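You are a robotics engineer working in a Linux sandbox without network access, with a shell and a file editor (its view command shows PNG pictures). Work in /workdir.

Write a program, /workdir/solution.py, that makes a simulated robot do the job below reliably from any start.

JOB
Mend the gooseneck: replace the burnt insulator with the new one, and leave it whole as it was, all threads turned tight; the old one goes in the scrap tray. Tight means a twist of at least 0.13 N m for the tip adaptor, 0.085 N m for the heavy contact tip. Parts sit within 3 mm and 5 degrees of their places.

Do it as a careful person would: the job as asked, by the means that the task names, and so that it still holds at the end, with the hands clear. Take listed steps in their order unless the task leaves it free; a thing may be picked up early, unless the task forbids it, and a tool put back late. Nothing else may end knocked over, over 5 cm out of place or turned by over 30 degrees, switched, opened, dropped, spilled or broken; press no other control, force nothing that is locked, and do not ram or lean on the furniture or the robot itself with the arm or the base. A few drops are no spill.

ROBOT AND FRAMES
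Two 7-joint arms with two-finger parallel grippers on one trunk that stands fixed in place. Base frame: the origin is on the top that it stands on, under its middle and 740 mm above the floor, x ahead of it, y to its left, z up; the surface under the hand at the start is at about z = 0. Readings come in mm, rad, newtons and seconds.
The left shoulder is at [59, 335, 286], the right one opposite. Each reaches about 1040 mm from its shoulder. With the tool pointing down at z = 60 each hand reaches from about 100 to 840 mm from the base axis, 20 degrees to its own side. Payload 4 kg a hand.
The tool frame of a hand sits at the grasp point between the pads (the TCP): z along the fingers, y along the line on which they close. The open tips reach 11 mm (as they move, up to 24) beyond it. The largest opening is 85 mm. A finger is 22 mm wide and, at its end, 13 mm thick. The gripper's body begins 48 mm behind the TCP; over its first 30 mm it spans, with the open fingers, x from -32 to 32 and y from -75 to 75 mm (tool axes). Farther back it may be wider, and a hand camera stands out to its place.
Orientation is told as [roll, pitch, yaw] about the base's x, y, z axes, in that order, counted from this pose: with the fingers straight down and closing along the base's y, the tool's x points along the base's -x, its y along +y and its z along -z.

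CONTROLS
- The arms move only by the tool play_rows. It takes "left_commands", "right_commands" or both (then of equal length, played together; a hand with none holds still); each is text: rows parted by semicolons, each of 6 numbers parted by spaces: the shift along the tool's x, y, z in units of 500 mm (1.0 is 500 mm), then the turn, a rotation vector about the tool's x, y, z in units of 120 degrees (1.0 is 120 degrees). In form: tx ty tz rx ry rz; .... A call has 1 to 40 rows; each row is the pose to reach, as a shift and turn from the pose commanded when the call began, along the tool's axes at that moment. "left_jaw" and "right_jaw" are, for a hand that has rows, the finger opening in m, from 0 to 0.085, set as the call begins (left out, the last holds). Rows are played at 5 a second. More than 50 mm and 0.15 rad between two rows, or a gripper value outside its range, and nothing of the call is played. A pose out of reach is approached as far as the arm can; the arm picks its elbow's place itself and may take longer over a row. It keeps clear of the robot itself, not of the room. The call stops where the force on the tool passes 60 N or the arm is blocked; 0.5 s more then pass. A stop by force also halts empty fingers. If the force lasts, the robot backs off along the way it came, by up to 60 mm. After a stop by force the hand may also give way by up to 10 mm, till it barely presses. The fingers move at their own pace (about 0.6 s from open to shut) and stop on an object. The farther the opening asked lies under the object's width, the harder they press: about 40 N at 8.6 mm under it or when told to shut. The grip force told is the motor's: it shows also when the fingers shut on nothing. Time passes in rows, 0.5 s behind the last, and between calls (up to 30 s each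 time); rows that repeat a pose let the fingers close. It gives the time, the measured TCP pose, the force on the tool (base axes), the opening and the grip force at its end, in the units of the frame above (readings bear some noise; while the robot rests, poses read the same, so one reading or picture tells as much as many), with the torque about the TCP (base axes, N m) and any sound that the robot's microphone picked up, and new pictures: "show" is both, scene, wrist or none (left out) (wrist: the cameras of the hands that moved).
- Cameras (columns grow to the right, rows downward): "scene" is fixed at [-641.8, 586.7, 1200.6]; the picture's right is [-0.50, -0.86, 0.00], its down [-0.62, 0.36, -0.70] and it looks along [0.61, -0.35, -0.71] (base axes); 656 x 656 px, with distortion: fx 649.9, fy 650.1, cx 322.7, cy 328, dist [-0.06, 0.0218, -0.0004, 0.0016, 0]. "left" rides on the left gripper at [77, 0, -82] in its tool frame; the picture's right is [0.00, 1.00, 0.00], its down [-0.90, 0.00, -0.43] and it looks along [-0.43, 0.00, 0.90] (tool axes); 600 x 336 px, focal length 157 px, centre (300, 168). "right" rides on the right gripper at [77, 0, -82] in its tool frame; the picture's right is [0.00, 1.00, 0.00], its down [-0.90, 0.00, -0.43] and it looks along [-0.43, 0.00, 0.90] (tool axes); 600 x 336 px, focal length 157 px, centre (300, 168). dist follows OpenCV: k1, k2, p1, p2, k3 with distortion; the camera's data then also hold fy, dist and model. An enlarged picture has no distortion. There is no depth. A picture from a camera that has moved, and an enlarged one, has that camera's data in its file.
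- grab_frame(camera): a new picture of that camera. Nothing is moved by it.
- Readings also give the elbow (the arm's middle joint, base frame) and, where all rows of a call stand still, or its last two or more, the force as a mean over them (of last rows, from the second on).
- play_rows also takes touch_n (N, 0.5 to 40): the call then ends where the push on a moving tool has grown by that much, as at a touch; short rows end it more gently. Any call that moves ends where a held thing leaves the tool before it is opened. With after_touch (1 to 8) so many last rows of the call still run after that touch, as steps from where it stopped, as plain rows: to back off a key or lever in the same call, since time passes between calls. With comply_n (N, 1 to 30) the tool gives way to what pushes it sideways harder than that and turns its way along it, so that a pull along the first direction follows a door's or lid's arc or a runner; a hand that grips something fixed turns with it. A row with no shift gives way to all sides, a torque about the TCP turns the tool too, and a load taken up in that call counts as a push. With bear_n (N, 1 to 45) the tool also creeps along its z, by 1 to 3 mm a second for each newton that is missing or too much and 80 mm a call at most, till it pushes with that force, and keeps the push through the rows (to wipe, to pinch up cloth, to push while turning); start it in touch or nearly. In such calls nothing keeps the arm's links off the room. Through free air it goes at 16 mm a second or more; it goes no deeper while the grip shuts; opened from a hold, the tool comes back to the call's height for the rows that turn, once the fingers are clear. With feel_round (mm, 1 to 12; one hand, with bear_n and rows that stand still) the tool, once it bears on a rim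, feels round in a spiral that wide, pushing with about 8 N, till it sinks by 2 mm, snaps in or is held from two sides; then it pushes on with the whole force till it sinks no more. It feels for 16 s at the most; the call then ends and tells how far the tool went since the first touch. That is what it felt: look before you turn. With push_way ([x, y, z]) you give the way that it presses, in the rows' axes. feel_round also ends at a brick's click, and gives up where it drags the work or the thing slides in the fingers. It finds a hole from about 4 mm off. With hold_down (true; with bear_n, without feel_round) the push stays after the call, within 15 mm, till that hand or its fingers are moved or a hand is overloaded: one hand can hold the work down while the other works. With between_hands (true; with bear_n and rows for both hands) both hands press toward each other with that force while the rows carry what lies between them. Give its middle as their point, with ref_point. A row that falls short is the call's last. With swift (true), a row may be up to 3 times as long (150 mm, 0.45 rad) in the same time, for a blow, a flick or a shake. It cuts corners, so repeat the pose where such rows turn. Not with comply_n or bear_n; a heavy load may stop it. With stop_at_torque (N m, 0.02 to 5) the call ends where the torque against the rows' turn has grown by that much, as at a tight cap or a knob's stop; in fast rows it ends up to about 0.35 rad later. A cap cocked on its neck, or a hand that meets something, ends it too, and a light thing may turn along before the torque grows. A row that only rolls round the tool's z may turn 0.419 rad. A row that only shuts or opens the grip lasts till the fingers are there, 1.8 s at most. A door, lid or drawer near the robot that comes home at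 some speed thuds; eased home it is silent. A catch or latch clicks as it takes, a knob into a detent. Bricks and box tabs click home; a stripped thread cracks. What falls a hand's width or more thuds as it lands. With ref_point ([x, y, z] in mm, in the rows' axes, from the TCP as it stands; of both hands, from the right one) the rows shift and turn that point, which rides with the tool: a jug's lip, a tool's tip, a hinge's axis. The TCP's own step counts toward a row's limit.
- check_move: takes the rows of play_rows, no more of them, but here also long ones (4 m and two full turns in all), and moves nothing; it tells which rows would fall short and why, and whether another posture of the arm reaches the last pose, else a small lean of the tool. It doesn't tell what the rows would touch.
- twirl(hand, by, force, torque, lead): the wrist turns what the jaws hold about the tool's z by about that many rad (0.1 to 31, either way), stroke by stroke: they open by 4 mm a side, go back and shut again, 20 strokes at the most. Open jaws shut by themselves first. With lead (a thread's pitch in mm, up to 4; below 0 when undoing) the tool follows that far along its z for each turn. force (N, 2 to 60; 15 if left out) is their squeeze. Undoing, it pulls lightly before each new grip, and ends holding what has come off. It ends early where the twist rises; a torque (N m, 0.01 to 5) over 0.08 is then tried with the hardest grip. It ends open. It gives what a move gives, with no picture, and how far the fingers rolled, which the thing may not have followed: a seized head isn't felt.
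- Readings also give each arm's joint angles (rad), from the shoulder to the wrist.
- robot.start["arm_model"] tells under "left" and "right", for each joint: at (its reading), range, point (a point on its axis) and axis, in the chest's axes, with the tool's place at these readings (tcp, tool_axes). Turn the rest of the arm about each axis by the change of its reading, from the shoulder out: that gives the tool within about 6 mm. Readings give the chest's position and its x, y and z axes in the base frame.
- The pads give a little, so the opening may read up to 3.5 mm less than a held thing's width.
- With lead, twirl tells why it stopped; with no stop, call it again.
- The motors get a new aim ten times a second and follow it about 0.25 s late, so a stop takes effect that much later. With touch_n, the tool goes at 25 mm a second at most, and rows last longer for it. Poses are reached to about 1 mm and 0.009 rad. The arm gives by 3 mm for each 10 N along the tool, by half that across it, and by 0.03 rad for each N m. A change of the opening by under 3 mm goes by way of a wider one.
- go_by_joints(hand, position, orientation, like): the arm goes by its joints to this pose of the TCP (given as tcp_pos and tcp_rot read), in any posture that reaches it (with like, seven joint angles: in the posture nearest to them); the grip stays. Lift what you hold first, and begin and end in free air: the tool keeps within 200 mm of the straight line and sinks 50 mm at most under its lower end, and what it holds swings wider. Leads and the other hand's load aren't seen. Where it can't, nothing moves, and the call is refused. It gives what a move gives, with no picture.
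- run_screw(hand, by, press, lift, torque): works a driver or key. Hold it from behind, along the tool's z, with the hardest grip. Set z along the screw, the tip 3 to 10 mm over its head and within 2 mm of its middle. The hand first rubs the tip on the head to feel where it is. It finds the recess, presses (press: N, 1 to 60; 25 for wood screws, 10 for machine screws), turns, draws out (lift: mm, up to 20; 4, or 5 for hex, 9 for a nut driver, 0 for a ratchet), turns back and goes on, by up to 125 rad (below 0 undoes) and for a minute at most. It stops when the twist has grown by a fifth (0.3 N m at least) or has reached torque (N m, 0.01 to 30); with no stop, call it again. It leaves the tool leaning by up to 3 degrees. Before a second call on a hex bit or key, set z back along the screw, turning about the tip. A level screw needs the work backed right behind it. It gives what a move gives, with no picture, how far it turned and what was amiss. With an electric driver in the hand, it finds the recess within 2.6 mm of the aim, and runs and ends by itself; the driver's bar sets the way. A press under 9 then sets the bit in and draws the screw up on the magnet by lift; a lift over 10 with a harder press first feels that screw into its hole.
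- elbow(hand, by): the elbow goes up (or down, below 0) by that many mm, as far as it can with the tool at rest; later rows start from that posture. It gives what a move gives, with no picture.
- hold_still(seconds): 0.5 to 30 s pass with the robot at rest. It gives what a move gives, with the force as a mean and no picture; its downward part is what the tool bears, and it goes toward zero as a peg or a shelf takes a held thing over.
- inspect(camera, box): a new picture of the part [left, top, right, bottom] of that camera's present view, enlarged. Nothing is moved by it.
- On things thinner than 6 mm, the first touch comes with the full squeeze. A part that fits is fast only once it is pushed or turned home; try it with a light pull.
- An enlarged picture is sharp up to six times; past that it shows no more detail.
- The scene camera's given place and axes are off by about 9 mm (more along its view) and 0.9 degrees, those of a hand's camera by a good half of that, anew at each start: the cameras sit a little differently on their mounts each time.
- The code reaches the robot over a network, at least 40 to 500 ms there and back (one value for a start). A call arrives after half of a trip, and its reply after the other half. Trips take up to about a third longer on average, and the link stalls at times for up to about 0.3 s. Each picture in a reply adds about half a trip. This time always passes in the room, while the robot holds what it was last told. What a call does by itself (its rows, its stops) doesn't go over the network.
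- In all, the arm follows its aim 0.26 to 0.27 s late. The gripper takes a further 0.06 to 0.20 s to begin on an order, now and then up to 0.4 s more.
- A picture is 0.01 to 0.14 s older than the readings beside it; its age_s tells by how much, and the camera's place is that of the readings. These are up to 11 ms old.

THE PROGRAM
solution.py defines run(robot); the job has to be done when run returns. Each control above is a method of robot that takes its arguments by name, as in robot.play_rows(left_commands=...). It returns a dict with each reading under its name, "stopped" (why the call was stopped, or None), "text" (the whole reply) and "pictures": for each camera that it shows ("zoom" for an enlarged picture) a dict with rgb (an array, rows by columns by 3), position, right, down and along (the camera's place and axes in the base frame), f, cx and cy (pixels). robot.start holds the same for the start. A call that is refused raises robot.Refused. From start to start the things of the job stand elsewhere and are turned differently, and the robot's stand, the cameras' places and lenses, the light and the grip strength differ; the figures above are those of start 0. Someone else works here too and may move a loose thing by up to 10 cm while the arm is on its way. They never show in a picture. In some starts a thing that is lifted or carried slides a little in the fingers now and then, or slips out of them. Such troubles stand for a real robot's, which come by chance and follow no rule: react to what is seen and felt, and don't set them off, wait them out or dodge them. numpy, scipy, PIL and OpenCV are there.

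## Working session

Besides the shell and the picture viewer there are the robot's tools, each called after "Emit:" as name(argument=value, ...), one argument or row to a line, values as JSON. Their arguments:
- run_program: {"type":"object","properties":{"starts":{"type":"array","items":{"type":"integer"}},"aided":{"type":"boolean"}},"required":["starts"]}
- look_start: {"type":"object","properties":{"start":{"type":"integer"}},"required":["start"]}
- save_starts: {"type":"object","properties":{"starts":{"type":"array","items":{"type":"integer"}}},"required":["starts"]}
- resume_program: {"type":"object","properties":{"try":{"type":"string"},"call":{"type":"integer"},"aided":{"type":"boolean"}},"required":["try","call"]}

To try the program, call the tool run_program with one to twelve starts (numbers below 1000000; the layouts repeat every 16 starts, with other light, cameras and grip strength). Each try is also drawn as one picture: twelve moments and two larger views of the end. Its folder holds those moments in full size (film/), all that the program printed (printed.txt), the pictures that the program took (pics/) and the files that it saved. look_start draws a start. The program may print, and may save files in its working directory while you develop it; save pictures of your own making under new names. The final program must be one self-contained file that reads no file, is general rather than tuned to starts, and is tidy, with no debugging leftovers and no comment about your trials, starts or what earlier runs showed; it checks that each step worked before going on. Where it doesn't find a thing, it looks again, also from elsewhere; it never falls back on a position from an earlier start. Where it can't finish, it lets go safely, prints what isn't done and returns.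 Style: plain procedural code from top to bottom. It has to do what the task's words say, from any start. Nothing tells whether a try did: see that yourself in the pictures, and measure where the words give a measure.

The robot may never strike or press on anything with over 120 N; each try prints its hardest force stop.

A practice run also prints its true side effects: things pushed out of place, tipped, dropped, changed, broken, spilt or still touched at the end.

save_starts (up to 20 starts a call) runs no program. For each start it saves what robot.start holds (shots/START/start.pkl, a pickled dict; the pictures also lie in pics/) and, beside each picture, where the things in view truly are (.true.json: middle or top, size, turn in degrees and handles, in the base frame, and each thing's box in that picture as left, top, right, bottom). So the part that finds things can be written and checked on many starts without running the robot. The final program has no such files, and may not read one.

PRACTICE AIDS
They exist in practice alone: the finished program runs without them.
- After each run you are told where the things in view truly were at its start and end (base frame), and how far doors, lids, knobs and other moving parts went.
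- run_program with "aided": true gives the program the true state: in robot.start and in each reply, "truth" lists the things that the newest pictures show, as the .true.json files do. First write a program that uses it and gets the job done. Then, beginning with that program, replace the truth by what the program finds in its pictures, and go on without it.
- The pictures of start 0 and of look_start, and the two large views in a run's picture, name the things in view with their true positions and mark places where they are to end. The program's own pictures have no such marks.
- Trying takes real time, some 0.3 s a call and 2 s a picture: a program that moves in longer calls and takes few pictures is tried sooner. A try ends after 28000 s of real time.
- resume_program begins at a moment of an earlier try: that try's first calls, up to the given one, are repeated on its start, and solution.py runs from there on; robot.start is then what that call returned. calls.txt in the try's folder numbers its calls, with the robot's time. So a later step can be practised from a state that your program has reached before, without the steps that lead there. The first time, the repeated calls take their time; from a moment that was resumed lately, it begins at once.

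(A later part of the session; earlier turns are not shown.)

Emit:
run_program(
  starts=[148,149,150,151,152,153,154,155,156,157,158,159],
)

```text
start 148: the program ran to its end; ended at 581 s after 308 calls; force stops 0; side effects: none; picture: runs/060_start148/film.png
truly, at the start (base frame, mm): insulator middle [203.0, -194.0, 8.0], turned 160.0 degrees; heavy contact tip middle [203.0, -285.0, 182.0], turned -45.0 degrees; push-on nozzle middle [203.0, -285.0, 165.0], turned -45.0 degrees; scrap top [442.0, -482.0, 4.0], turned -56.0 degrees; leaflet middle [319.0, -28.0, 133.0], turned -41.0 degrees; scrap tray middle [442.0, -482.0, 13.0], turned -56.0 degrees; inlet guide middle [337.0, -547.0, 20.0], turned -47.0 degrees; grooved drive roll middle [493.0, -221.0, 10.0], turned -51.0 degrees
truly, at the end (base frame, mm): spatter guard middle [202.0, -285.0, 178.0], turned -166.0 degrees; heavy contact tip middle [203.0, -285.0, 182.0], turned -89.0 degrees; push-on nozzle middle [203.0, -285.0, 165.0], turned -46.0 degrees; burnt insulator middle [452.0, -488.0, 12.0], turned -133.0 degrees; scrap top [442.0, -482.0, 4.0], turned -56.0 degrees; leaflet middle [319.0, -28.0, 133.0], turned -41.0 degrees
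The gooseneck is mended.

start 149: the program ran to its end; ended at 588 s after 288 calls; force stops 0; side effects: none; picture: runs/060_start149/film.png
truly, at the start (base frame, mm): insulator middle [306.0, -204.0, 8.0], turned -3.0 degrees; heavy contact tip middle [203.0, -285.0, 182.0], turned -45.0 degrees; push-on nozzle middle [203.0, -285.0, 165.0], turned -45.0 degrees; scrap top [518.0, -395.0, 4.0], turned -16.0 degrees; leaflet middle [371.0, 20.0, 133.0], turned -40.0 degrees; grooved drive roll middle [493.0, -221.0, 10.0], turned -51.0 degrees
truly, at the end (base frame, mm): spatter guard middle [202.0, -285.0, 178.0], turned -23.0 degrees; heavy contact tip middle [203.0, -285.0, 182.0], turned 105.0 degrees; push-on nozzle middle [203.0, -285.0, 165.0], turned -45.0 degrees; burnt insulator middle [521.0, -405.0, 12.0], turned -7.0 degrees; scrap top [518.0, -395.0, 4.0], turned -16.0 degrees; leaflet middle [371.0, 20.0, 133.0], turned -40.0 degrees
The gooseneck is mended.

start 150: the program ran to its end; ended at 623 s after 402 calls; force stops 0; side effects: none; picture: runs/060_start150/film.png
truly, at the start (base frame, mm): insulator middle [28.0, -184.0, 8.0], turned -139.0 degrees; push-on nozzle middle [108.0, -205.0, 165.0], turned 90.0 degrees; scrap top [86.0, 143.0, 4.0], turned 86.0 degrees
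truly, at the end (base frame, mm): spatter guard middle [107.0, -205.0, 178.0], turned 120.0 degrees; heavy contact tip middle [108.0, -205.0, 182.0], turned 96.0 degrees; push-on nozzle middle [108.0, -205.0, 165.0], turned 90.0 degrees; burnt insulator middle [76.0, 141.0, 12.0], turned 32.0 degrees; scrap top [86.0, 143.0, 4.0], turned 86.0 degrees; inlet guide middle [198.0, 75.0, 20.0], turned 88.0 degrees; scrap tray middle [86.0, 143.0, 13.0], turned 86.0 degrees
The gooseneck is mended.

start 151: the program ran to its end; ended at 527 s after 284 calls; force stops 0; side effects: none; picture: runs/060_start151/film.png
truly, at the start (base frame, mm): insulator middle [226.0, -198.0, 8.0], turned 55.0 degrees; spatter guard middle [203.0, -285.0, 178.0], turned -45.0 degrees; heavy contact tip middle [203.0, -285.0, 182.0], turned -45.0 degrees; push-on nozzle middle [203.0, -285.0, 165.0], turned -45.0 degrees; scrap top [420.0, -362.0, 4.0], turned -15.0 degrees; leaflet middle [306.0, 50.0, 133.0], turned -39.0 degrees
truly, at the end (base frame, mm): spatter guard middle [203.0, -284.0, 178.0], turned -43.0 degrees; heavy contact tip middle [203.0, -285.0, 182.0], turned -116.0 degrees; push-on nozzle middle [203.0, -285.0, 165.0], turned -65.0 degrees; burnt insulator middle [425.0, -362.0, 12.0], turned 10.0 degrees; scrap top [420.0, -362.0, 4.0], turned -15.0 degrees; leaflet middle [306.0, 50.0, 133.0], turned -39.0 degrees
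The gooseneck is mended.

start 152: the program ran to its end; ended at 697 s after 406 calls; force stops 0; side effects: none; picture: runs/060_start152/film.png
truly, at the start (base frame, mm): insulator middle [17.0, -106.0, 8.0], turned 128.0 degrees; heavy contact tip middle [108.0, -205.0, 182.0], turned 90.0 degrees; push-on nozzle middle [108.0, -205.0, 165.0], turned 90.0 degrees; scrap top [106.0, 129.0, 4.0], turned 88.0 degrees
truly, at the end (base frame, mm): insulator middle [108.0, -205.0, 133.0], turned 139.0 degrees; spatter guard middle [108.0, -205.0, 178.0], turned 108.0 degrees; heavy contact tip middle [108.0, -205.0, 182.0], turned 100.0 degrees; push-on nozzle middle [108.0, -205.0, 165.0], turned 90.0 degrees; burnt insulator middle [96.0, 132.0, 12.0], turned 34.0 degrees; scrap top [106.0, 129.0, 4.0], turned 88.0 degrees; inlet guide middle [198.0, 75.0, 20.0], turned 88.0 degrees; scrap tray middle [106.0, 129.0, 13.0], turned 88.0 degrees
The gooseneck is mended.

start 153: the program ran to its end; ended at 515 s after 288 calls; force stops 0; side effects: none; picture: runs/060_start153/film.png
truly, at the start (base frame, mm): insulator middle [64.0, -121.0, 8.0], turned -170.0 degrees; heavy contact tip middle [158.0, -155.0, 182.0], turned 90.0 degrees; push-on nozzle middle [158.0, -155.0, 165.0], turned 90.0 degrees; scrap top [96.0, 177.0, 4.0], turned 56.0 degrees
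truly, at the end (base frame, mm): spatter guard middle [158.0, -156.0, 178.0], turned 90.0 degrees; heavy contact tip middle [158.0, -155.0, 182.0], turned 59.0 degrees; push-on nozzle middle [158.0, -155.0, 165.0], turned 90.0 degrees; burnt insulator middle [94.0, 184.0, 12.0], turned 51.0 degrees; scrap top [96.0, 177.0, 4.0], turned 56.0 degrees; scrap tray middle [96.0, 177.0, 13.0], turned 56.0 degrees; inlet guide middle [248.0, 125.0, 20.0], turned 88.0 degrees
The gooseneck is mended.

start 154: the program ran to its end; ended at 598 s after 303 calls; force stops 0; side effects: none; picture: runs/060_start154/film.png
truly, at the start (base frame, mm): insulator middle [31.0, 159.0, 8.0], turned -153.0 degrees; heavy contact tip middle [210.0, 292.0, 182.0], turned -135.0 degrees; push-on nozzle middle [210.0, 292.0, 165.0], turned -135.0 degrees; scrap top [142.0, 45.0, 4.0], turned -135.0 degrees
truly, at the end (base frame, mm): spatter guard middle [210.0, 292.0, 178.0], turned -132.0 degrees; heavy contact tip middle [210.0, 292.0, 182.0], turned 179.0 degrees; push-on nozzle middle [210.0, 292.0, 166.0], turned -102.0 degrees; burnt insulator middle [144.0, 38.0, 12.0], turned -134.0 degrees; scrap top [142.0, 45.0, 4.0], turned -135.0 degrees
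The gooseneck is mended.

start 155: the program ran to its end; ended at 572 s after 356 calls; force stops 0; side effects: none; picture: runs/060_start155/film.png
truly, at the start (base frame, mm): insulator middle [137.0, -255.0, 8.0], turned -146.0 degrees; heavy contact tip middle [203.0, -285.0, 182.0], turned -45.0 degrees; push-on nozzle middle [203.0, -285.0, 165.0], turned -45.0 degrees; scrap top [435.0, -405.0, 4.0], turned -6.0 degrees; leaflet middle [309.0, 54.0, 133.0], turned -30.0 degrees; inlet guide middle [337.0, -547.0, 20.0], turned -47.0 degrees; grooved drive roll middle [493.0, -221.0, 10.0], turned -51.0 degrees; scrap tray middle [435.0, -405.0, 13.0], turned -6.0 degrees
truly, at the end (base frame, mm): spatter guard middle [203.0, -286.0, 178.0], turned -71.0 degrees; heavy contact tip middle [203.0, -285.0, 182.0], turned -72.0 degrees; push-on nozzle middle [203.0, -285.0, 165.0], turned -44.0 degrees; burnt insulator middle [439.0, -411.0, 12.0], turned 9.0 degrees; scrap top [435.0, -405.0, 4.0], turned -6.0 degrees; leaflet middle [309.0, 54.0, 133.0], turned -30.0 degrees
The gooseneck is mended.

start 156: the program ran to its end; ended at 514 s after 286 calls; force stops 0; side effects: none; picture: runs/060_start156/film.png
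truly, at the start (base frame, mm): insulator middle [308.0, -80.0, 8.0], turned 30.0 degrees; push-on nozzle middle [158.0, -155.0, 165.0], turned 90.0 degrees; scrap top [51.0, 172.0, 4.0], turned 110.0 degrees; inlet guide middle [248.0, 125.0, 20.0], turned 88.0 degrees
truly, at the end (base frame, mm): spatter guard middle [158.0, -155.0, 178.0], turned 90.0 degrees; heavy contact tip middle [158.0, -155.0, 182.0], turned 65.0 degrees; push-on nozzle middle [158.0, -155.0, 165.0], turned 90.0 degrees; burnt insulator middle [49.0, 177.0, 12.0], turned 33.0 degrees; scrap top [51.0, 172.0, 4.0], turned 110.0 degrees; inlet guide middle [248.0, 125.0, 20.0], turned 88.0 degrees; scrap tray middle [51.0, 172.0, 13.0], turned 110.0 degrees
The gooseneck is mended.

start 157: the program ran to its end; ended at 595 s after 322 calls; force stops 0; side effects: none; picture: runs/060_start157/film.png
truly, at the start (base frame, mm): insulator middle [241.0, -220.0, 8.0], turned 135.0 degrees; heavy contact tip middle [203.0, -285.0, 182.0], turned -45.0 degrees; push-on nozzle middle [203.0, -285.0, 165.0], turned -45.0 degrees; scrap top [424.0, -359.0, 4.0], turned -40.0 degrees; leaflet middle [251.0, 27.0, 133.0], turned -42.0 degrees; inlet guide middle [337.0, -547.0, 20.0], turned -47.0 degrees; scrap tray middle [424.0, -359.0, 13.0], turned -40.0 degrees
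truly, at the end (base frame, mm): insulator middle [203.0, -285.0, 133.0], turned -162.0 degrees; spatter guard middle [203.0, -284.0, 178.0], turned -21.0 degrees; tip adaptor middle [203.0, -285.0, 150.0], turned 126.0 degrees; heavy contact tip middle [203.0, -285.0, 182.0], turned 97.0 degrees; push-on nozzle middle [203.0, -285.0, 165.0], turned -170.0 degrees; burnt insulator middle [432.0, -358.0, 12.0], turned -31.0 degrees; scrap top [424.0, -359.0, 4.0], turned -40.0 degrees; leaflet middle [251.0, 27.0, 133.0], turned -42.0 degrees
Setback: the head does not go on
The gooseneck is mended.

start 158: the program ran to its end; ended at 549 s after 338 calls; force stops 0; side effects: none; picture: runs/060_start158/film.png
truly, at the start (base frame, mm): insulator middle [313.0, -461.0, 8.0], turned -149.0 degrees; heavy contact tip middle [203.0, -285.0, 182.0], turned -45.0 degrees; push-on nozzle middle [203.0, -285.0, 165.0], turned -45.0 degrees; scrap top [433.0, -331.0, 4.0], turned -64.0 degrees; leaflet middle [361.0, 58.0, 133.0], turned -33.0 degrees; inlet guide middle [337.0, -547.0, 20.0], turned -47.0 degrees; scrap tray middle [433.0, -331.0, 13.0], turned -64.0 degrees; grooved drive roll middle [493.0, -221.0, 10.0], turned -51.0 degrees
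truly, at the end (base frame, mm): insulator middle [203.0, -285.0, 133.0], turned 143.0 degrees; spatter guard middle [203.0, -285.0, 178.0], turned -65.0 degrees; heavy contact tip middle [203.0, -285.0, 182.0], turned -73.0 degrees; push-on nozzle middle [203.0, -285.0, 165.0], turned -40.0 degrees; burnt insulator middle [433.0, -332.0, 12.0], turned -28.0 degrees; scrap top [433.0, -331.0, 4.0], turned -64.0 degrees; leaflet middle [361.0, 58.0, 133.0], turned -33.0 degrees
The gooseneck is mended.

start 159: the program ran to its end; ended at 487 s after 279 calls; force stops 0; side effects: none; picture: runs/060_start159/film.png
truly, at the start (base frame, mm): insulator middle [195.0, 49.0, 8.0], turned 13.0 degrees; push-on nozzle middle [92.0, 105.0, 165.0], turned -90.0 degrees; scrap top [100.0, -129.0, 4.0], turned 97.0 degrees; leaflet middle [290.0, 414.0, 133.0], turned -90.0 degrees; grooved drive roll middle [342.0, -55.0, 10.0], turned -96.0 degrees
truly, at the end (base frame, mm): insulator middle [92.0, 105.0, 133.0], turned 8.0 degrees; spatter guard middle [92.0, 106.0, 178.0], turned -66.0 degrees; heavy contact tip middle [92.0, 105.0, 182.0], turned -92.0 degrees; push-on nozzle middle [92.0, 105.0, 165.0], turned -89.0 degrees; burnt insulator middle [98.0, -134.0, 12.0], turned -16.0 degrees; scrap top [100.0, -129.0, 4.0], turned 97.0 degrees; inlet guide middle [2.0, -175.0, 20.0], turned -92.0 degrees; scrap tray middle [100.0, -129.0, 13.0], turned 97.0 degrees
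The gooseneck is mended.
```

```bash
cd /workdir && cat mk.sh && ./mk.sh final && wc -l solution.py && python3 -c "import ast;ast.parse(open('solution.py').read())" && diff -rq src src_060; grep -n "open(\|np.save\|imwrite\|truth\|hook" solution.py | head
```

```text
#!/bin/sh
# mk.sh final | mk.sh dev [extra files]
cd /workdir
if [ "$1" = final ]; then cat src/*.py > solution.py; else shift; cat src/*.py dev/hooks.py "$@" > solution.py; fi
python3 -m py_compile solution.py && rm -rf __pycache__
1598 solution.py
```

```bash
cd /workdir && tail -60 runs/060_start154/log.txt
```

```text
 492.2 #255    . r [210.2 292.2 199.6] [ 0.    0.   -1.75] F [0.2, 0.0, 0.0] Mz 0.15 w 11.9 e-8 W349 J1.4,0.9,0.1,0.8,-0.1,1.4,0.1  
 493.4 #256    . r [210.2 292.2 199.6] [-0.    0.   -1.82] F [0.2, 0.2, 0.1] Mz 0.21 w 11.9 e-13 W351 J1.4,0.9,0.2,0.8,-0.1,1.4,0.1  
 494.6 #257    . r [210.2 292.2 199.6] [-0.    0.   -1.89] F [-0.1, 0.2, 0.0] Mz 0.18 w 11.9 e-16 W355 J1.4,0.9,0.2,0.8,-0.1,1.4,-0.0  
 495.7 #258    . r [210.2 292.2 199.6] [-0.    0.   -1.96] F [-0.8, 0.2, -0.4] Mz 0.16 w 11.9 e-16 W356 J1.4,0.9,0.2,0.8,-0.1,1.4,-0.1  
 496.8 #259    . r [210.3 292.2 199.6] [-0.    0.   -2.02] F [-0.7, 0.2, 0.2] Mz 0.18 w 11.9 e-16 W356 J1.4,0.9,0.2,0.8,-0.2,1.4,-0.1  
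 498.0 #260    . r [210.3 292.2 199.6] [-0.    0.   -2.09] F [1.4, 0.0, -0.8] Mz 0.19 w 12.3 e-16 W356 J1.4,0.9,0.2,0.8,-0.2,1.4,-0.2  
 499.1 #261    . r [210.3 292.2 199.6] [-0.    0.   -2.17] F [0.2, 0.5, 0.1] Mz 0.25 w 12.3 e-18 W357 J1.4,0.9,0.2,0.8,-0.2,1.4,-0.3  
 499.1 #261   = tighten right -> True
 500.6 #262   . r [210.3 292.2 199.5] [-0.    0.   -2.18] F [-0.1, 0.2, 0.6] Mz -0.03 w 34.1 e-18 W357 J1.4,0.9,0.2,0.8,-0.2,1.4,-0.3 {'right_jaw': 0.0334} 
 502.6 #263   . r [209.8 290.3 254.9] [-0.    0.   -2.18] F [-0.1, 0.0, 0.6] Mz 0.01 w 34.1 e-16 W353 J1.4,0.9,0.2,0.7,-0.2,1.6,-0.3  
 502.6 #264   = refine _ head _ [1] 1.0 -> 0.61 mid [209.93 291.98 182.75] [0. 0.] T(-)
 502.6 #264  > put_on guard
 502.6 #264   > grab guard right
 507.0 #266     . r [208.4 156.8  80. ] [-0.    0.   -2.21] F [-0.3, -0.2, 0.2] Mz 0.01 w 36.1 e-31 W328 J1.4,0.7,0.2,1.6,-0.2,0.8,-0.2 {'right_jaw': 0.0356} 
 507.0 #266    = go right [17] 55 35.6 -> [210.   156.5   26.5    4.07   0.  ]
 507.0 #267    = refine _ guard _ [2] 1.0 -> 0.89 mid [209.75 156.5    7.  ] [0. 0.] T(-)
 507.0 #267    = refine _ guard _ [3] 1.0 -> 0.65 mid [210.5 157.   10.3] [2.57 1.57] T(-)
 509.4 #269    . r [208.4 156.8  80.3] [-0.    0.   -2.21] F [-0.8, 0.2, 0.7] Mz -0.01 w 36.1 e-31 W328 J1.4,0.7,0.2,1.6,-0.2,0.8,-0.2  
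 510.8 #270     . r [210.8 156.7  81.5] [-0.01  0.   -2.21] F [-0.2, 0.5, 0.0] Mz 0.02 w 36.1 e-33 W328 J1.4,0.7,0.2,1.6,-0.2,0.8,-0.2  
 514.5 #271     . r [210.2 156.2  26.8] [-0.    0.   -2.21] F [0.0, -0.2, -0.8] Mz 0.04 w 36.1 e-29 W338 J1.4,0.8,0.2,1.6,-0.2,0.7,-0.2 {'touch_n': 3} 
 514.5 #271    = lower right [209.75 156.5   26.5    4.07   0.  ] 0 4 -> 0.0
 516.0 #272    . r [210.2 156.2  27.2] [-0.    0.   -2.21] F [0.5, 0.1, 0.7] Mz 0.02 w 20.2 e-29 W338 J1.4,0.8,0.2,1.6,-0.2,0.7,-0.2 {'right_jaw': 0.0} 
 518.2 #273    . r [211.5 156.   61.4] [-0.    0.   -2.21] F [0.3, -0.3, 0.0] Mz -0.03 w 20.2 e-30 W331 J1.4,0.8,0.2,1.6,-0.2,0.8,-0.2  
 522.5 #275    . r [209.7 292.2 247.6] [-0.   -0.   -2.15] F [-0.3, -0.2, -0.5] Mz 0.01 w 20.2 e-14 W353 J1.4,0.9,0.2,0.7,-0.2,1.6,-0.3  
 522.5 #275   = go right [8] 50 -> [209.94 292.   198.2    4.13   0.  ]
 523.8 #276    . r [209.8 292.2 247.6] [-0.   -0.   -2.15] F [-0.4, 0.5, 0.5] Mz 0.0 w 20.2 e-14 W353 J1.4,0.9,0.2,0.7,-0.2,1.6,-0.3  
 529.1 #277    . r [210.  291.8 194.7] [-0.   -0.   -2.15] F [0.5, 0.1, 0.5] Mz -0.03 w 20.2 e-19 W358 J1.4,0.9,0.2,0.8,-0.2,1.4,-0.3 {'touch_n': 3} 
 529.1 #277   = lower right [209.94 292.   198.2    4.13   0.  ] 3 2.5 -> 0.0
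 529.1 #277   > release right [209.93 291.98 171.     0.     0.  ]
 530.4 #278    . r [210.1 291.8 194.8] [-0.   -0.   -2.15] F [0.1, 0.1, -0.6] Mz 0.02 w 36.0 e-18 W357 J1.4,0.9,0.2,0.8,-0.2,1.4,-0.3 {'right_jaw': 0.0356} 
 532.4 #279    . r [209.  292.3 250.1] [-0.   -0.   -2.15] F [-0.1, 0.1, -0.3] Mz -0.01 w 36.0 e-14 W354 J1.4,0.9,0.2,0.7,-0.2,1.6,-0.3  
 532.4 #280    = refine _ guard _ [1] 1.0 -> 0.77 mid [209.93 291.98 178.25] [0. 0.] T(-)
 532.4 #280  > put_on nozzle
 532.4 #280   > grab nozzle right
 536.5 #282     . r [309.7 245.3 119.6] [ 0.   -0.   -2.33] F [-0.2, 0.3, 0.4] Mz 0.0 w 42.9 e-26 W318 J1.3,0.9,0.2,1.0,-0.2,1.2,-0.2 {'right_jaw': 0.043} 
 536.5 #282    = go right [13] 72 43 -> [310.25 246.    48.     3.96   0.  ]
 536.5 #283    = refine _ nozzle _ [2] 1.0 -> 0.75 mid [310.25 246.    40.  ] [0. 0.] T(-)
 538.7 #285    . r [309.8 245.4 119.9] [ 0.    0.   -2.33] F [0.2, 0.1, -0.1] Mz 0.01 w 42.9 e-26 W318 J1.3,0.9,0.2,1.0,-0.2,1.2,-0.2  
 540.0 #286     . r [310.4 246.2 119.9] [ 0.    0.   -2.33] F [0.7, 0.1, -0.5] Mz 0.01 w 42.9 e-28 W320 J1.3,0.9,0.2,1.0,-0.2,1.2,-0.2  
 544.5 #287     . r [309.6 246.   47.3] [ 0.   -0.   -2.33] F [0.0, -0.1, -0.7] Mz 0.03 w 42.9 e-29 W328 J1.3,1.0,0.2,1.1,-0.2,1.1,-0.2 {'touch_n': 3} 
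 544.5 #287    = lower right [310.25 246.    48.     3.96   0.  ] 0 4 -> 0.0
 546.1 #288    . r [309.9 246.   47.8] [ 0.    0.   -2.33] F [0.7, -0.1, 0.3] Mz -0.01 w 28.0 e-31 W329 J1.3,1.0,0.2,1.1,-0.2,1.1,-0.2 {'right_jaw': 0.0} 
 548.2 #289    . r [310.6 246.4  83.2] [ 0.   -0.   -2.33] F [-0.7, -0.4, -1.7] Mz 0.01 w 28.0 e-32 W327 J1.3,1.0,0.3,1.1,-0.2,1.1,-0.2  
 552.0 #291    . r [209.4 292.6 292.8] [ 0.    0.   -2.15] F [-0.4, 0.1, -1.4] Mz 0.0 w 28.0 e-11 W353 J1.4,0.9,0.2,0.5,-0.2,1.8,-0.3  
 552.0 #291   = go right [8] 120 -> [209.8  291.78 172.8    4.13   0.  ]
 553.3 #292    . r [209.8 290.9 292.4] [ 0.    0.   -2.15] F [-0.2, -0.2, -1.8] Mz -0.02 w 28.0 e-9 W350 J1.4,0.9,0.2,0.5,-0.2,1.7,-0.3  
 562.2 #293    . r [209.7 291.1 195.1] [ 0.    0.   -2.15] F [-0.4, 1.4, -0.3] Mz 0.02 w 28.0 e-20 W358 J1.4,0.9,0.2,0.8,-0.2,1.4,-0.3 {'touch_n': 3} 
 564.5 #294    . r [210.1 292.  183.7] [-0.    0.   -2.15] F [-1.3, 4.7, -2.9] Mz 0.0 w 28.0 e-22 W361 J1.4,0.9,0.2,0.9,-0.2,1.4,-0.3 {'touch_n': 3} ['heard: snap', 'TOUCH']
 564.5 #294   = lower right [209.8  291.78 172.8    4.13   0.  ] 3 2.5 -> 10.9
 582.0 #295   . r [210.3 292.2 183.2] [-0.   -0.   -2.12] F [-8.0, 3.6, 6.5] Mz -0.09 w 28.0 e-13 W353 J1.4,0.9,0.2,0.8,-0.2,1.4,-0.2 {'feel_round': 4, 'bear_n': 10} ['the right tool went since the first touch: [0.3, 0.3, -0.6]']
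 585.8 #296   . r [210.4 292.3 183.1] [-0.   -0.   -2.12] F [-9.3, 3.8, 13.4] Mz 0.05 w 27.5 e-19 W359 J1.4,0.9,0.2,0.8,-0.2,1.4,-0.2 {'bear_n': 15} 
 585.8 #296   > release right [209.93 291.98 125.     0.     0.  ]
 587.7 #297    . r [216.4 287.8 172.1] [ 0.01 -0.01 -2.12] F [-2.9, 0.0, 1.3] Mz -0.03 w 43.5 e-20 W359 J1.4,0.9,0.2,0.9,-0.2,1.4,-0.2 {'right_jaw': 0.043} 
 589.9 #298    . r [217.1 289.7 243.8] [ 0.01 -0.01 -2.12] F [-1.0, 0.6, 0.8] Mz 0.03 w 43.0 e-11 W349 J1.4,0.9,0.2,0.7,-0.1,1.6,-0.2  ['heard: pop']
 589.9 #299    = refine _ nozzle _ [1] 1.0 -> 0.81 mid [209.93 291.98 165.5 ] [0. 0.] T(-)
 589.9 #299  > clear_hands
 589.9 #299   > rest right
 591.7 #300    . r [217.  289.7 243.7] [ 0.01 -0.01 -2.12] F [0.0, 0.0, -0.8] Mz 0.02 w 43.0 e-13 W351 J1.4,0.9,0.2,0.7,-0.1,1.6,-0.2  
 595.5 #302    . r [279.3  29.5 362.8] [ 0.01 -0.01 -2.12] F [-0.2, -0.2, -0.7] Mz 0.01 w 43.0 e-12 W209 J1.2,0.3,0.2,1.4,-0.1,1.5,0.1  
 597.7 #303    . r [ 113.6 -106.7  439.8] [ 0.    0.   -1.81] F [0.9, -0.3, 0.5] Mz 0.04 w 43.0 e-4 W133 J1.2,-0.2,-0.1,1.6,-0.0,1.7,0.0 {'hand': 'right'} 
```

```bash
cd /workdir && for k in 148 149 150 151 152 153 155 156 157 158 159; do echo == $k; awk '/> put_on nozzle/{f=1} f' runs/060_start$k/log.txt | grep -n "heard\|lower right\|lower left\|feel_round\|bear_n\|refine" | cut -c1-200 | tail -6; done; ls runs/060_start154
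```

```text
== 148
5: 538.6 #289    = refine _ nozzle _ [2] 1.0 -> 0.92 mid [ 321.  -259.5   40. ] [0. 0.] T(-)
9: 546.2 #293    = lower left [ 321.  -259.5   48.     1.3    0. ] 0 4 -> 0.0
17: 566.3 #300   = lower left [ 201.99 -287.05  173.3     1.46   -0.  ] 3 2.5 -> 0.9
18: 569.9 #301   . l [ 202.7 -286.8  173. ] [0.   0.   1.46] F [-1.8, 5.5, 14.6] Mz 0.07 w 27.7 e-27 W314 J1.3,0.9,-0.2,0.9,0.1,1.4,0.3 {'bear_n': 15} ['heard: snap']
22: 573.8 #304    = refine _ nozzle _ [1] 1.0 -> 0.88 mid [ 202.16 -285.56  165.5 ] [0. 0.] T(-)
== 149
5: 541.1 #268    = refine _ nozzle _ [2] 1.0 -> 0.98 mid [ 204.25 -120.     40.  ] [0. 0.] T(-)
9: 549.1 #272    = lower left [ 204.25 -120.     48.      3.99    0.  ] 0 4 -> 0.0
17: 568.9 #279   = lower left [ 203.61 -284.53  172.6     3.91    0.  ] 3 2.5 -> 14.4
18: 572.0 #280   . l [ 203.2 -284.7  172.5] [-0.    0.   -2.37] F [1.3, 0.1, 0.0] Mz 0.03 w 28.0 e-16 W326 J1.3,0.9,-0.1,0.9,0.1,1.3,-2.1 {'feel_round': 4, 'bear_n': 10} ['the left tool went since the
19: 575.6 #281   . l [ 203.2 -284.6  172.5] [ 0.    0.   -2.37] F [0.6, 3.8, 12.3] Mz -0.02 w 28.0 e-17 W326 J1.3,0.9,-0.1,0.9,0.1,1.3,-2.1 {'bear_n': 15} 
23: 579.4 #284    = refine _ nozzle _ [1] 1.0 -> 0.95 mid [ 203.57 -284.57  165.  ] [0. 0.] T(-)
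== 150
5: 584.1 #382    = refine _ nozzle _ [2] 1.0 -> 0.85 mid [ 211.  -161.5   40. ] [0. 0.] T(-)
9: 590.3 #386    = lower left [ 211.   -161.5    48.      2.93    0.  ] 0 4 -> 0.0
17: 607.4 #393   = lower left [ 106.87 -204.63  171.6     3.07    0.  ] 3 2.5 -> 15.2
18: 610.1 #394   . l [ 107.  -205.1  171.7] [ 0.   -0.    3.07] F [0.7, -0.6, 0.2] Mz 0.04 w 28.0 e50 W408 J1.7,0.7,0.4,1.4,-0.3,1.1,-1.2 {'feel_round': 4, 'bear_n': 10} ['the left tool went since the
19: 613.5 #395   . l [ 107.  -205.1  171.7] [ 0.   -0.    3.07] F [0.7, 4.1, 13.3] Mz 0.02 w 28.0 e50 W408 J1.7,0.7,0.4,1.4,-0.3,1.1,-1.2 {'bear_n': 15} 
23: 617.4 #398    = refine _ nozzle _ [1] 1.0 -> 0.86 mid [ 108.55 -204.75  164.25] [0. 0.] T(-)
== 151
5: 485.7 #265    = refine _ nozzle _ [2] 1.0 -> 0.94 mid [185.   -70.25  40.  ] [0. 0.] T(-)
9: 492.6 #269    = lower left [185.   -70.25  48.     3.28   0.  ] 0 4 -> 0.0
17: 512.8 #276   = lower left [ 203.92 -284.77  172.3     3.21    0.  ] 3 2.5 -> 1.0
18: 516.3 #277   . l [ 203.9 -284.7  172.2] [ 0.01  0.   -3.08] F [-1.1, 2.0, 13.1] Mz 0.01 w 27.4 e-20 W319 J1.3,0.9,-0.1,0.9,0.1,1.3,-1.4 {'bear_n': 15} ['heard: snap']
22: 519.9 #280    = refine _ nozzle _ [1] 1.0 -> 0.95 mid [ 202.01 -284.89  165.25] [0. 0.] T(-)
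== 152
5: 656.3 #387    = refine _ nozzle _ [2] 1.0 -> 0.89 mid [ 209.25 -161.75   40.  ] [0. 0.] T(-)
9: 663.3 #391    = lower left [ 209.25 -161.75   48.      2.92    0.  ] 0 4 -> 0.0
17: 682.4 #398   = lower left [ 108.71 -204.92  173.4     3.07    0.  ] 3 2.5 -> 0.8
18: 685.9 #399   . l [ 109.  -205.   173.2] [0.   0.   3.07] F [0.4, 3.0, 14.9] Mz 0.0 w 27.9 e-21 W484 J1.4,0.7,-0.1,1.4,0.1,1.1,-1.5 {'bear_n': 15} ['heard: snap']
22: 690.1 #402    = refine _ nozzle _ [1] 1.0 -> 0.79 mid [ 108.86 -204.93  164.75] [0. 0.] T(-)
== 153
5: 473.5 #268    = refine _ nozzle _ [2] 1.0 -> 0.89 mid [ 263.25 -183.75   40.  ] [0. 0.] T(-)
9: 480.1 #272    = lower left [ 263.25 -183.75   48.      3.36    0.  ] 0 4 -> 0.0
18: 500.9 #280   = lower left [ 159.04 -154.83  173.4     3.53    0.  ] 3 2.5 -> 1.0
19: 504.4 #281   . l [ 159.2 -154.8  173.2] [ 0.    0.   -2.76] F [-0.6, 4.5, 13.1] Mz -0.02 w 27.7 e24 W423 J1.5,0.6,0.2,1.5,-0.1,1.0,-1.6 {'bear_n': 15} ['heard: snap']
23: 507.9 #284    = refine _ nozzle _ [1] 1.0 -> 0.84 mid [ 158.62 -155.01  165.25] [0. 0.] T(-)
== 155
5: 534.0 #337    = refine _ nozzle _ [2] 1.0 -> 0.97 mid [ 238.75 -175.75   40.  ] [0. 0.] T(-)
9: 540.3 #341    = lower left [ 238.75 -175.75   48.      3.32    0.  ] 0 4 -> 0.0
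17: 558.7 #348   = lower left [ 201.19 -285.74  172.49    3.21    0.  ] 3 2.5 -> 1.5
18: 562.1 #349   . l [ 201.4 -285.2  172.7] [ 0.   -0.   -3.08] F [-1.5, 7.2, 14.8] Mz -0.04 w 27.3 e-13 W325 J1.3,0.9,-0.1,0.9,0.0,1.3,-1.4 {'bear_n': 15} ['heard: snap']
22: 565.7 #352    = refine _ nozzle _ [1] 1.0 -> 0.94 mid [ 202.4  -285.66  165.  ] [0. 0.] T(-)
== 156
5: 476.4 #267    = refine _ nozzle _ [2] 1.0 -> 0.85 mid [ 265. -206.   40.] [0. 0.] T(-)
9: 482.7 #271    = lower left [ 265.   -206.     48.      3.34    0.  ] 0 4 -> 0.0
17: 500.9 #278   = lower left [ 158.54 -154.92  172.9     3.18    0.  ] 3 2.5 -> 1.2
18: 504.4 #279   . l [ 158.8 -154.9  173.1] [ 0.  -0.  -3.1] F [-0.8, 5.3, 14.3] Mz 0.06 w 28.0 e23 W421 J1.5,0.6,0.2,1.6,-0.1,1.0,-1.3 {'bear_n': 15} ['head pan, tilt: [-0.012, 1.087]', 'heard: snap'
22: 508.3 #282    = refine _ nozzle _ [1] 1.0 -> 0.82 mid [ 159.15 -154.9   164.75] [0. 0.] T(-)
== 157
5: 552.2 #302    = refine _ nozzle _ [2] 1.0 -> 0.83 mid [ 185.75 -103.25   40.  ] [0. 0.] T(-)
9: 559.0 #306    = lower left [ 185.75 -103.25   48.      0.81    0.  ] 0 4 -> 0.0
17: 575.5 #313   = lower left [ 203.25 -285.56  170.6     1.46   -0.  ] 3 2.5 -> 46.7
18: 580.9 #314   . l [ 202.6 -286.1  170.5] [-0.   -0.01  1.46] F [-0.4, -1.0, 0.7] Mz 0.06 w 27.3 e-33 W323 J1.3,0.9,-0.2,0.9,0.2,1.4,0.3 {'feel_round': 4, 'bear_n': 10} ['the left tool went since th
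19: 584.4 #315   . l [ 202.6 -286.   170.5] [-0.   -0.    1.46] F [0.0, 3.8, 12.8] Mz 0.06 w 27.3 e-30 W327 J1.3,0.9,-0.2,0.9,0.2,1.4,0.3 {'bear_n': 15} 
23: 588.5 #318    = refine _ nozzle _ [1] 1.0 -> 0.87 mid [ 203.35 -284.66  165.  ] [0. 0.] T(-)
== 158
5: 509.2 #319    = refine _ nozzle _ [2] 1.0 -> 0.99 mid [ 203.75 -135.75   40.  ] [0. 0.] T(-)
9: 515.9 #323    = lower left [ 203.75 -135.75   48.      3.98    0.  ] 0 4 -> 0.0
17: 534.8 #330   = lower left [ 201.54 -285.67  173.1     3.91    0.  ] 3 2.5 -> 1.4
18: 538.3 #331   . l [ 201.9 -285.7  173.3] [ 0.   -0.   -2.38] F [1.5, 2.8, 13.7] Mz -0.01 w 27.6 e7 W349 J1.4,0.9,0.1,0.9,-0.1,1.3,-2.1 {'bear_n': 15} ['heard: snap']
22: 541.9 #334    = refine _ nozzle _ [1] 1.0 -> 0.98 mid [ 202.29 -284.95  165.25] [0. 0.] T(-)
== 159
5: 446.7 #260    = refine _ nozzle _ [2] 1.0 -> 0.89 mid [202.5 -80.5  40. ] [0. 0.] T(-)
9: 452.9 #264    = lower right [202.5 -80.5  48.    6.3   0. ] 0 4 -> 0.0
17: 472.5 #271   = lower right [ 88.56 104.79 173.71   6.4   -0.  ] 3 2.5 -> 1.2
18: 475.9 #272   . r [ 88.6 104.7 173.6] [-0.   -0.    0.12] F [-1.6, -7.5, 13.8] Mz -0.01 w 27.5 e44 W484 J1.3,0.5,-0.3,1.7,0.2,1.0,1.6 {'bear_n': 15} ['heard: snap']
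22: 479.8 #275    = refine _ nozzle _ [1] 1.0 -> 0.86 mid [ 91.84 105.17 165.25] [0. 0.] T(-)
bare.npy
calls.txt
film
film.png
log.txt
pics
pics.pkl
printed.txt
solution.py
```

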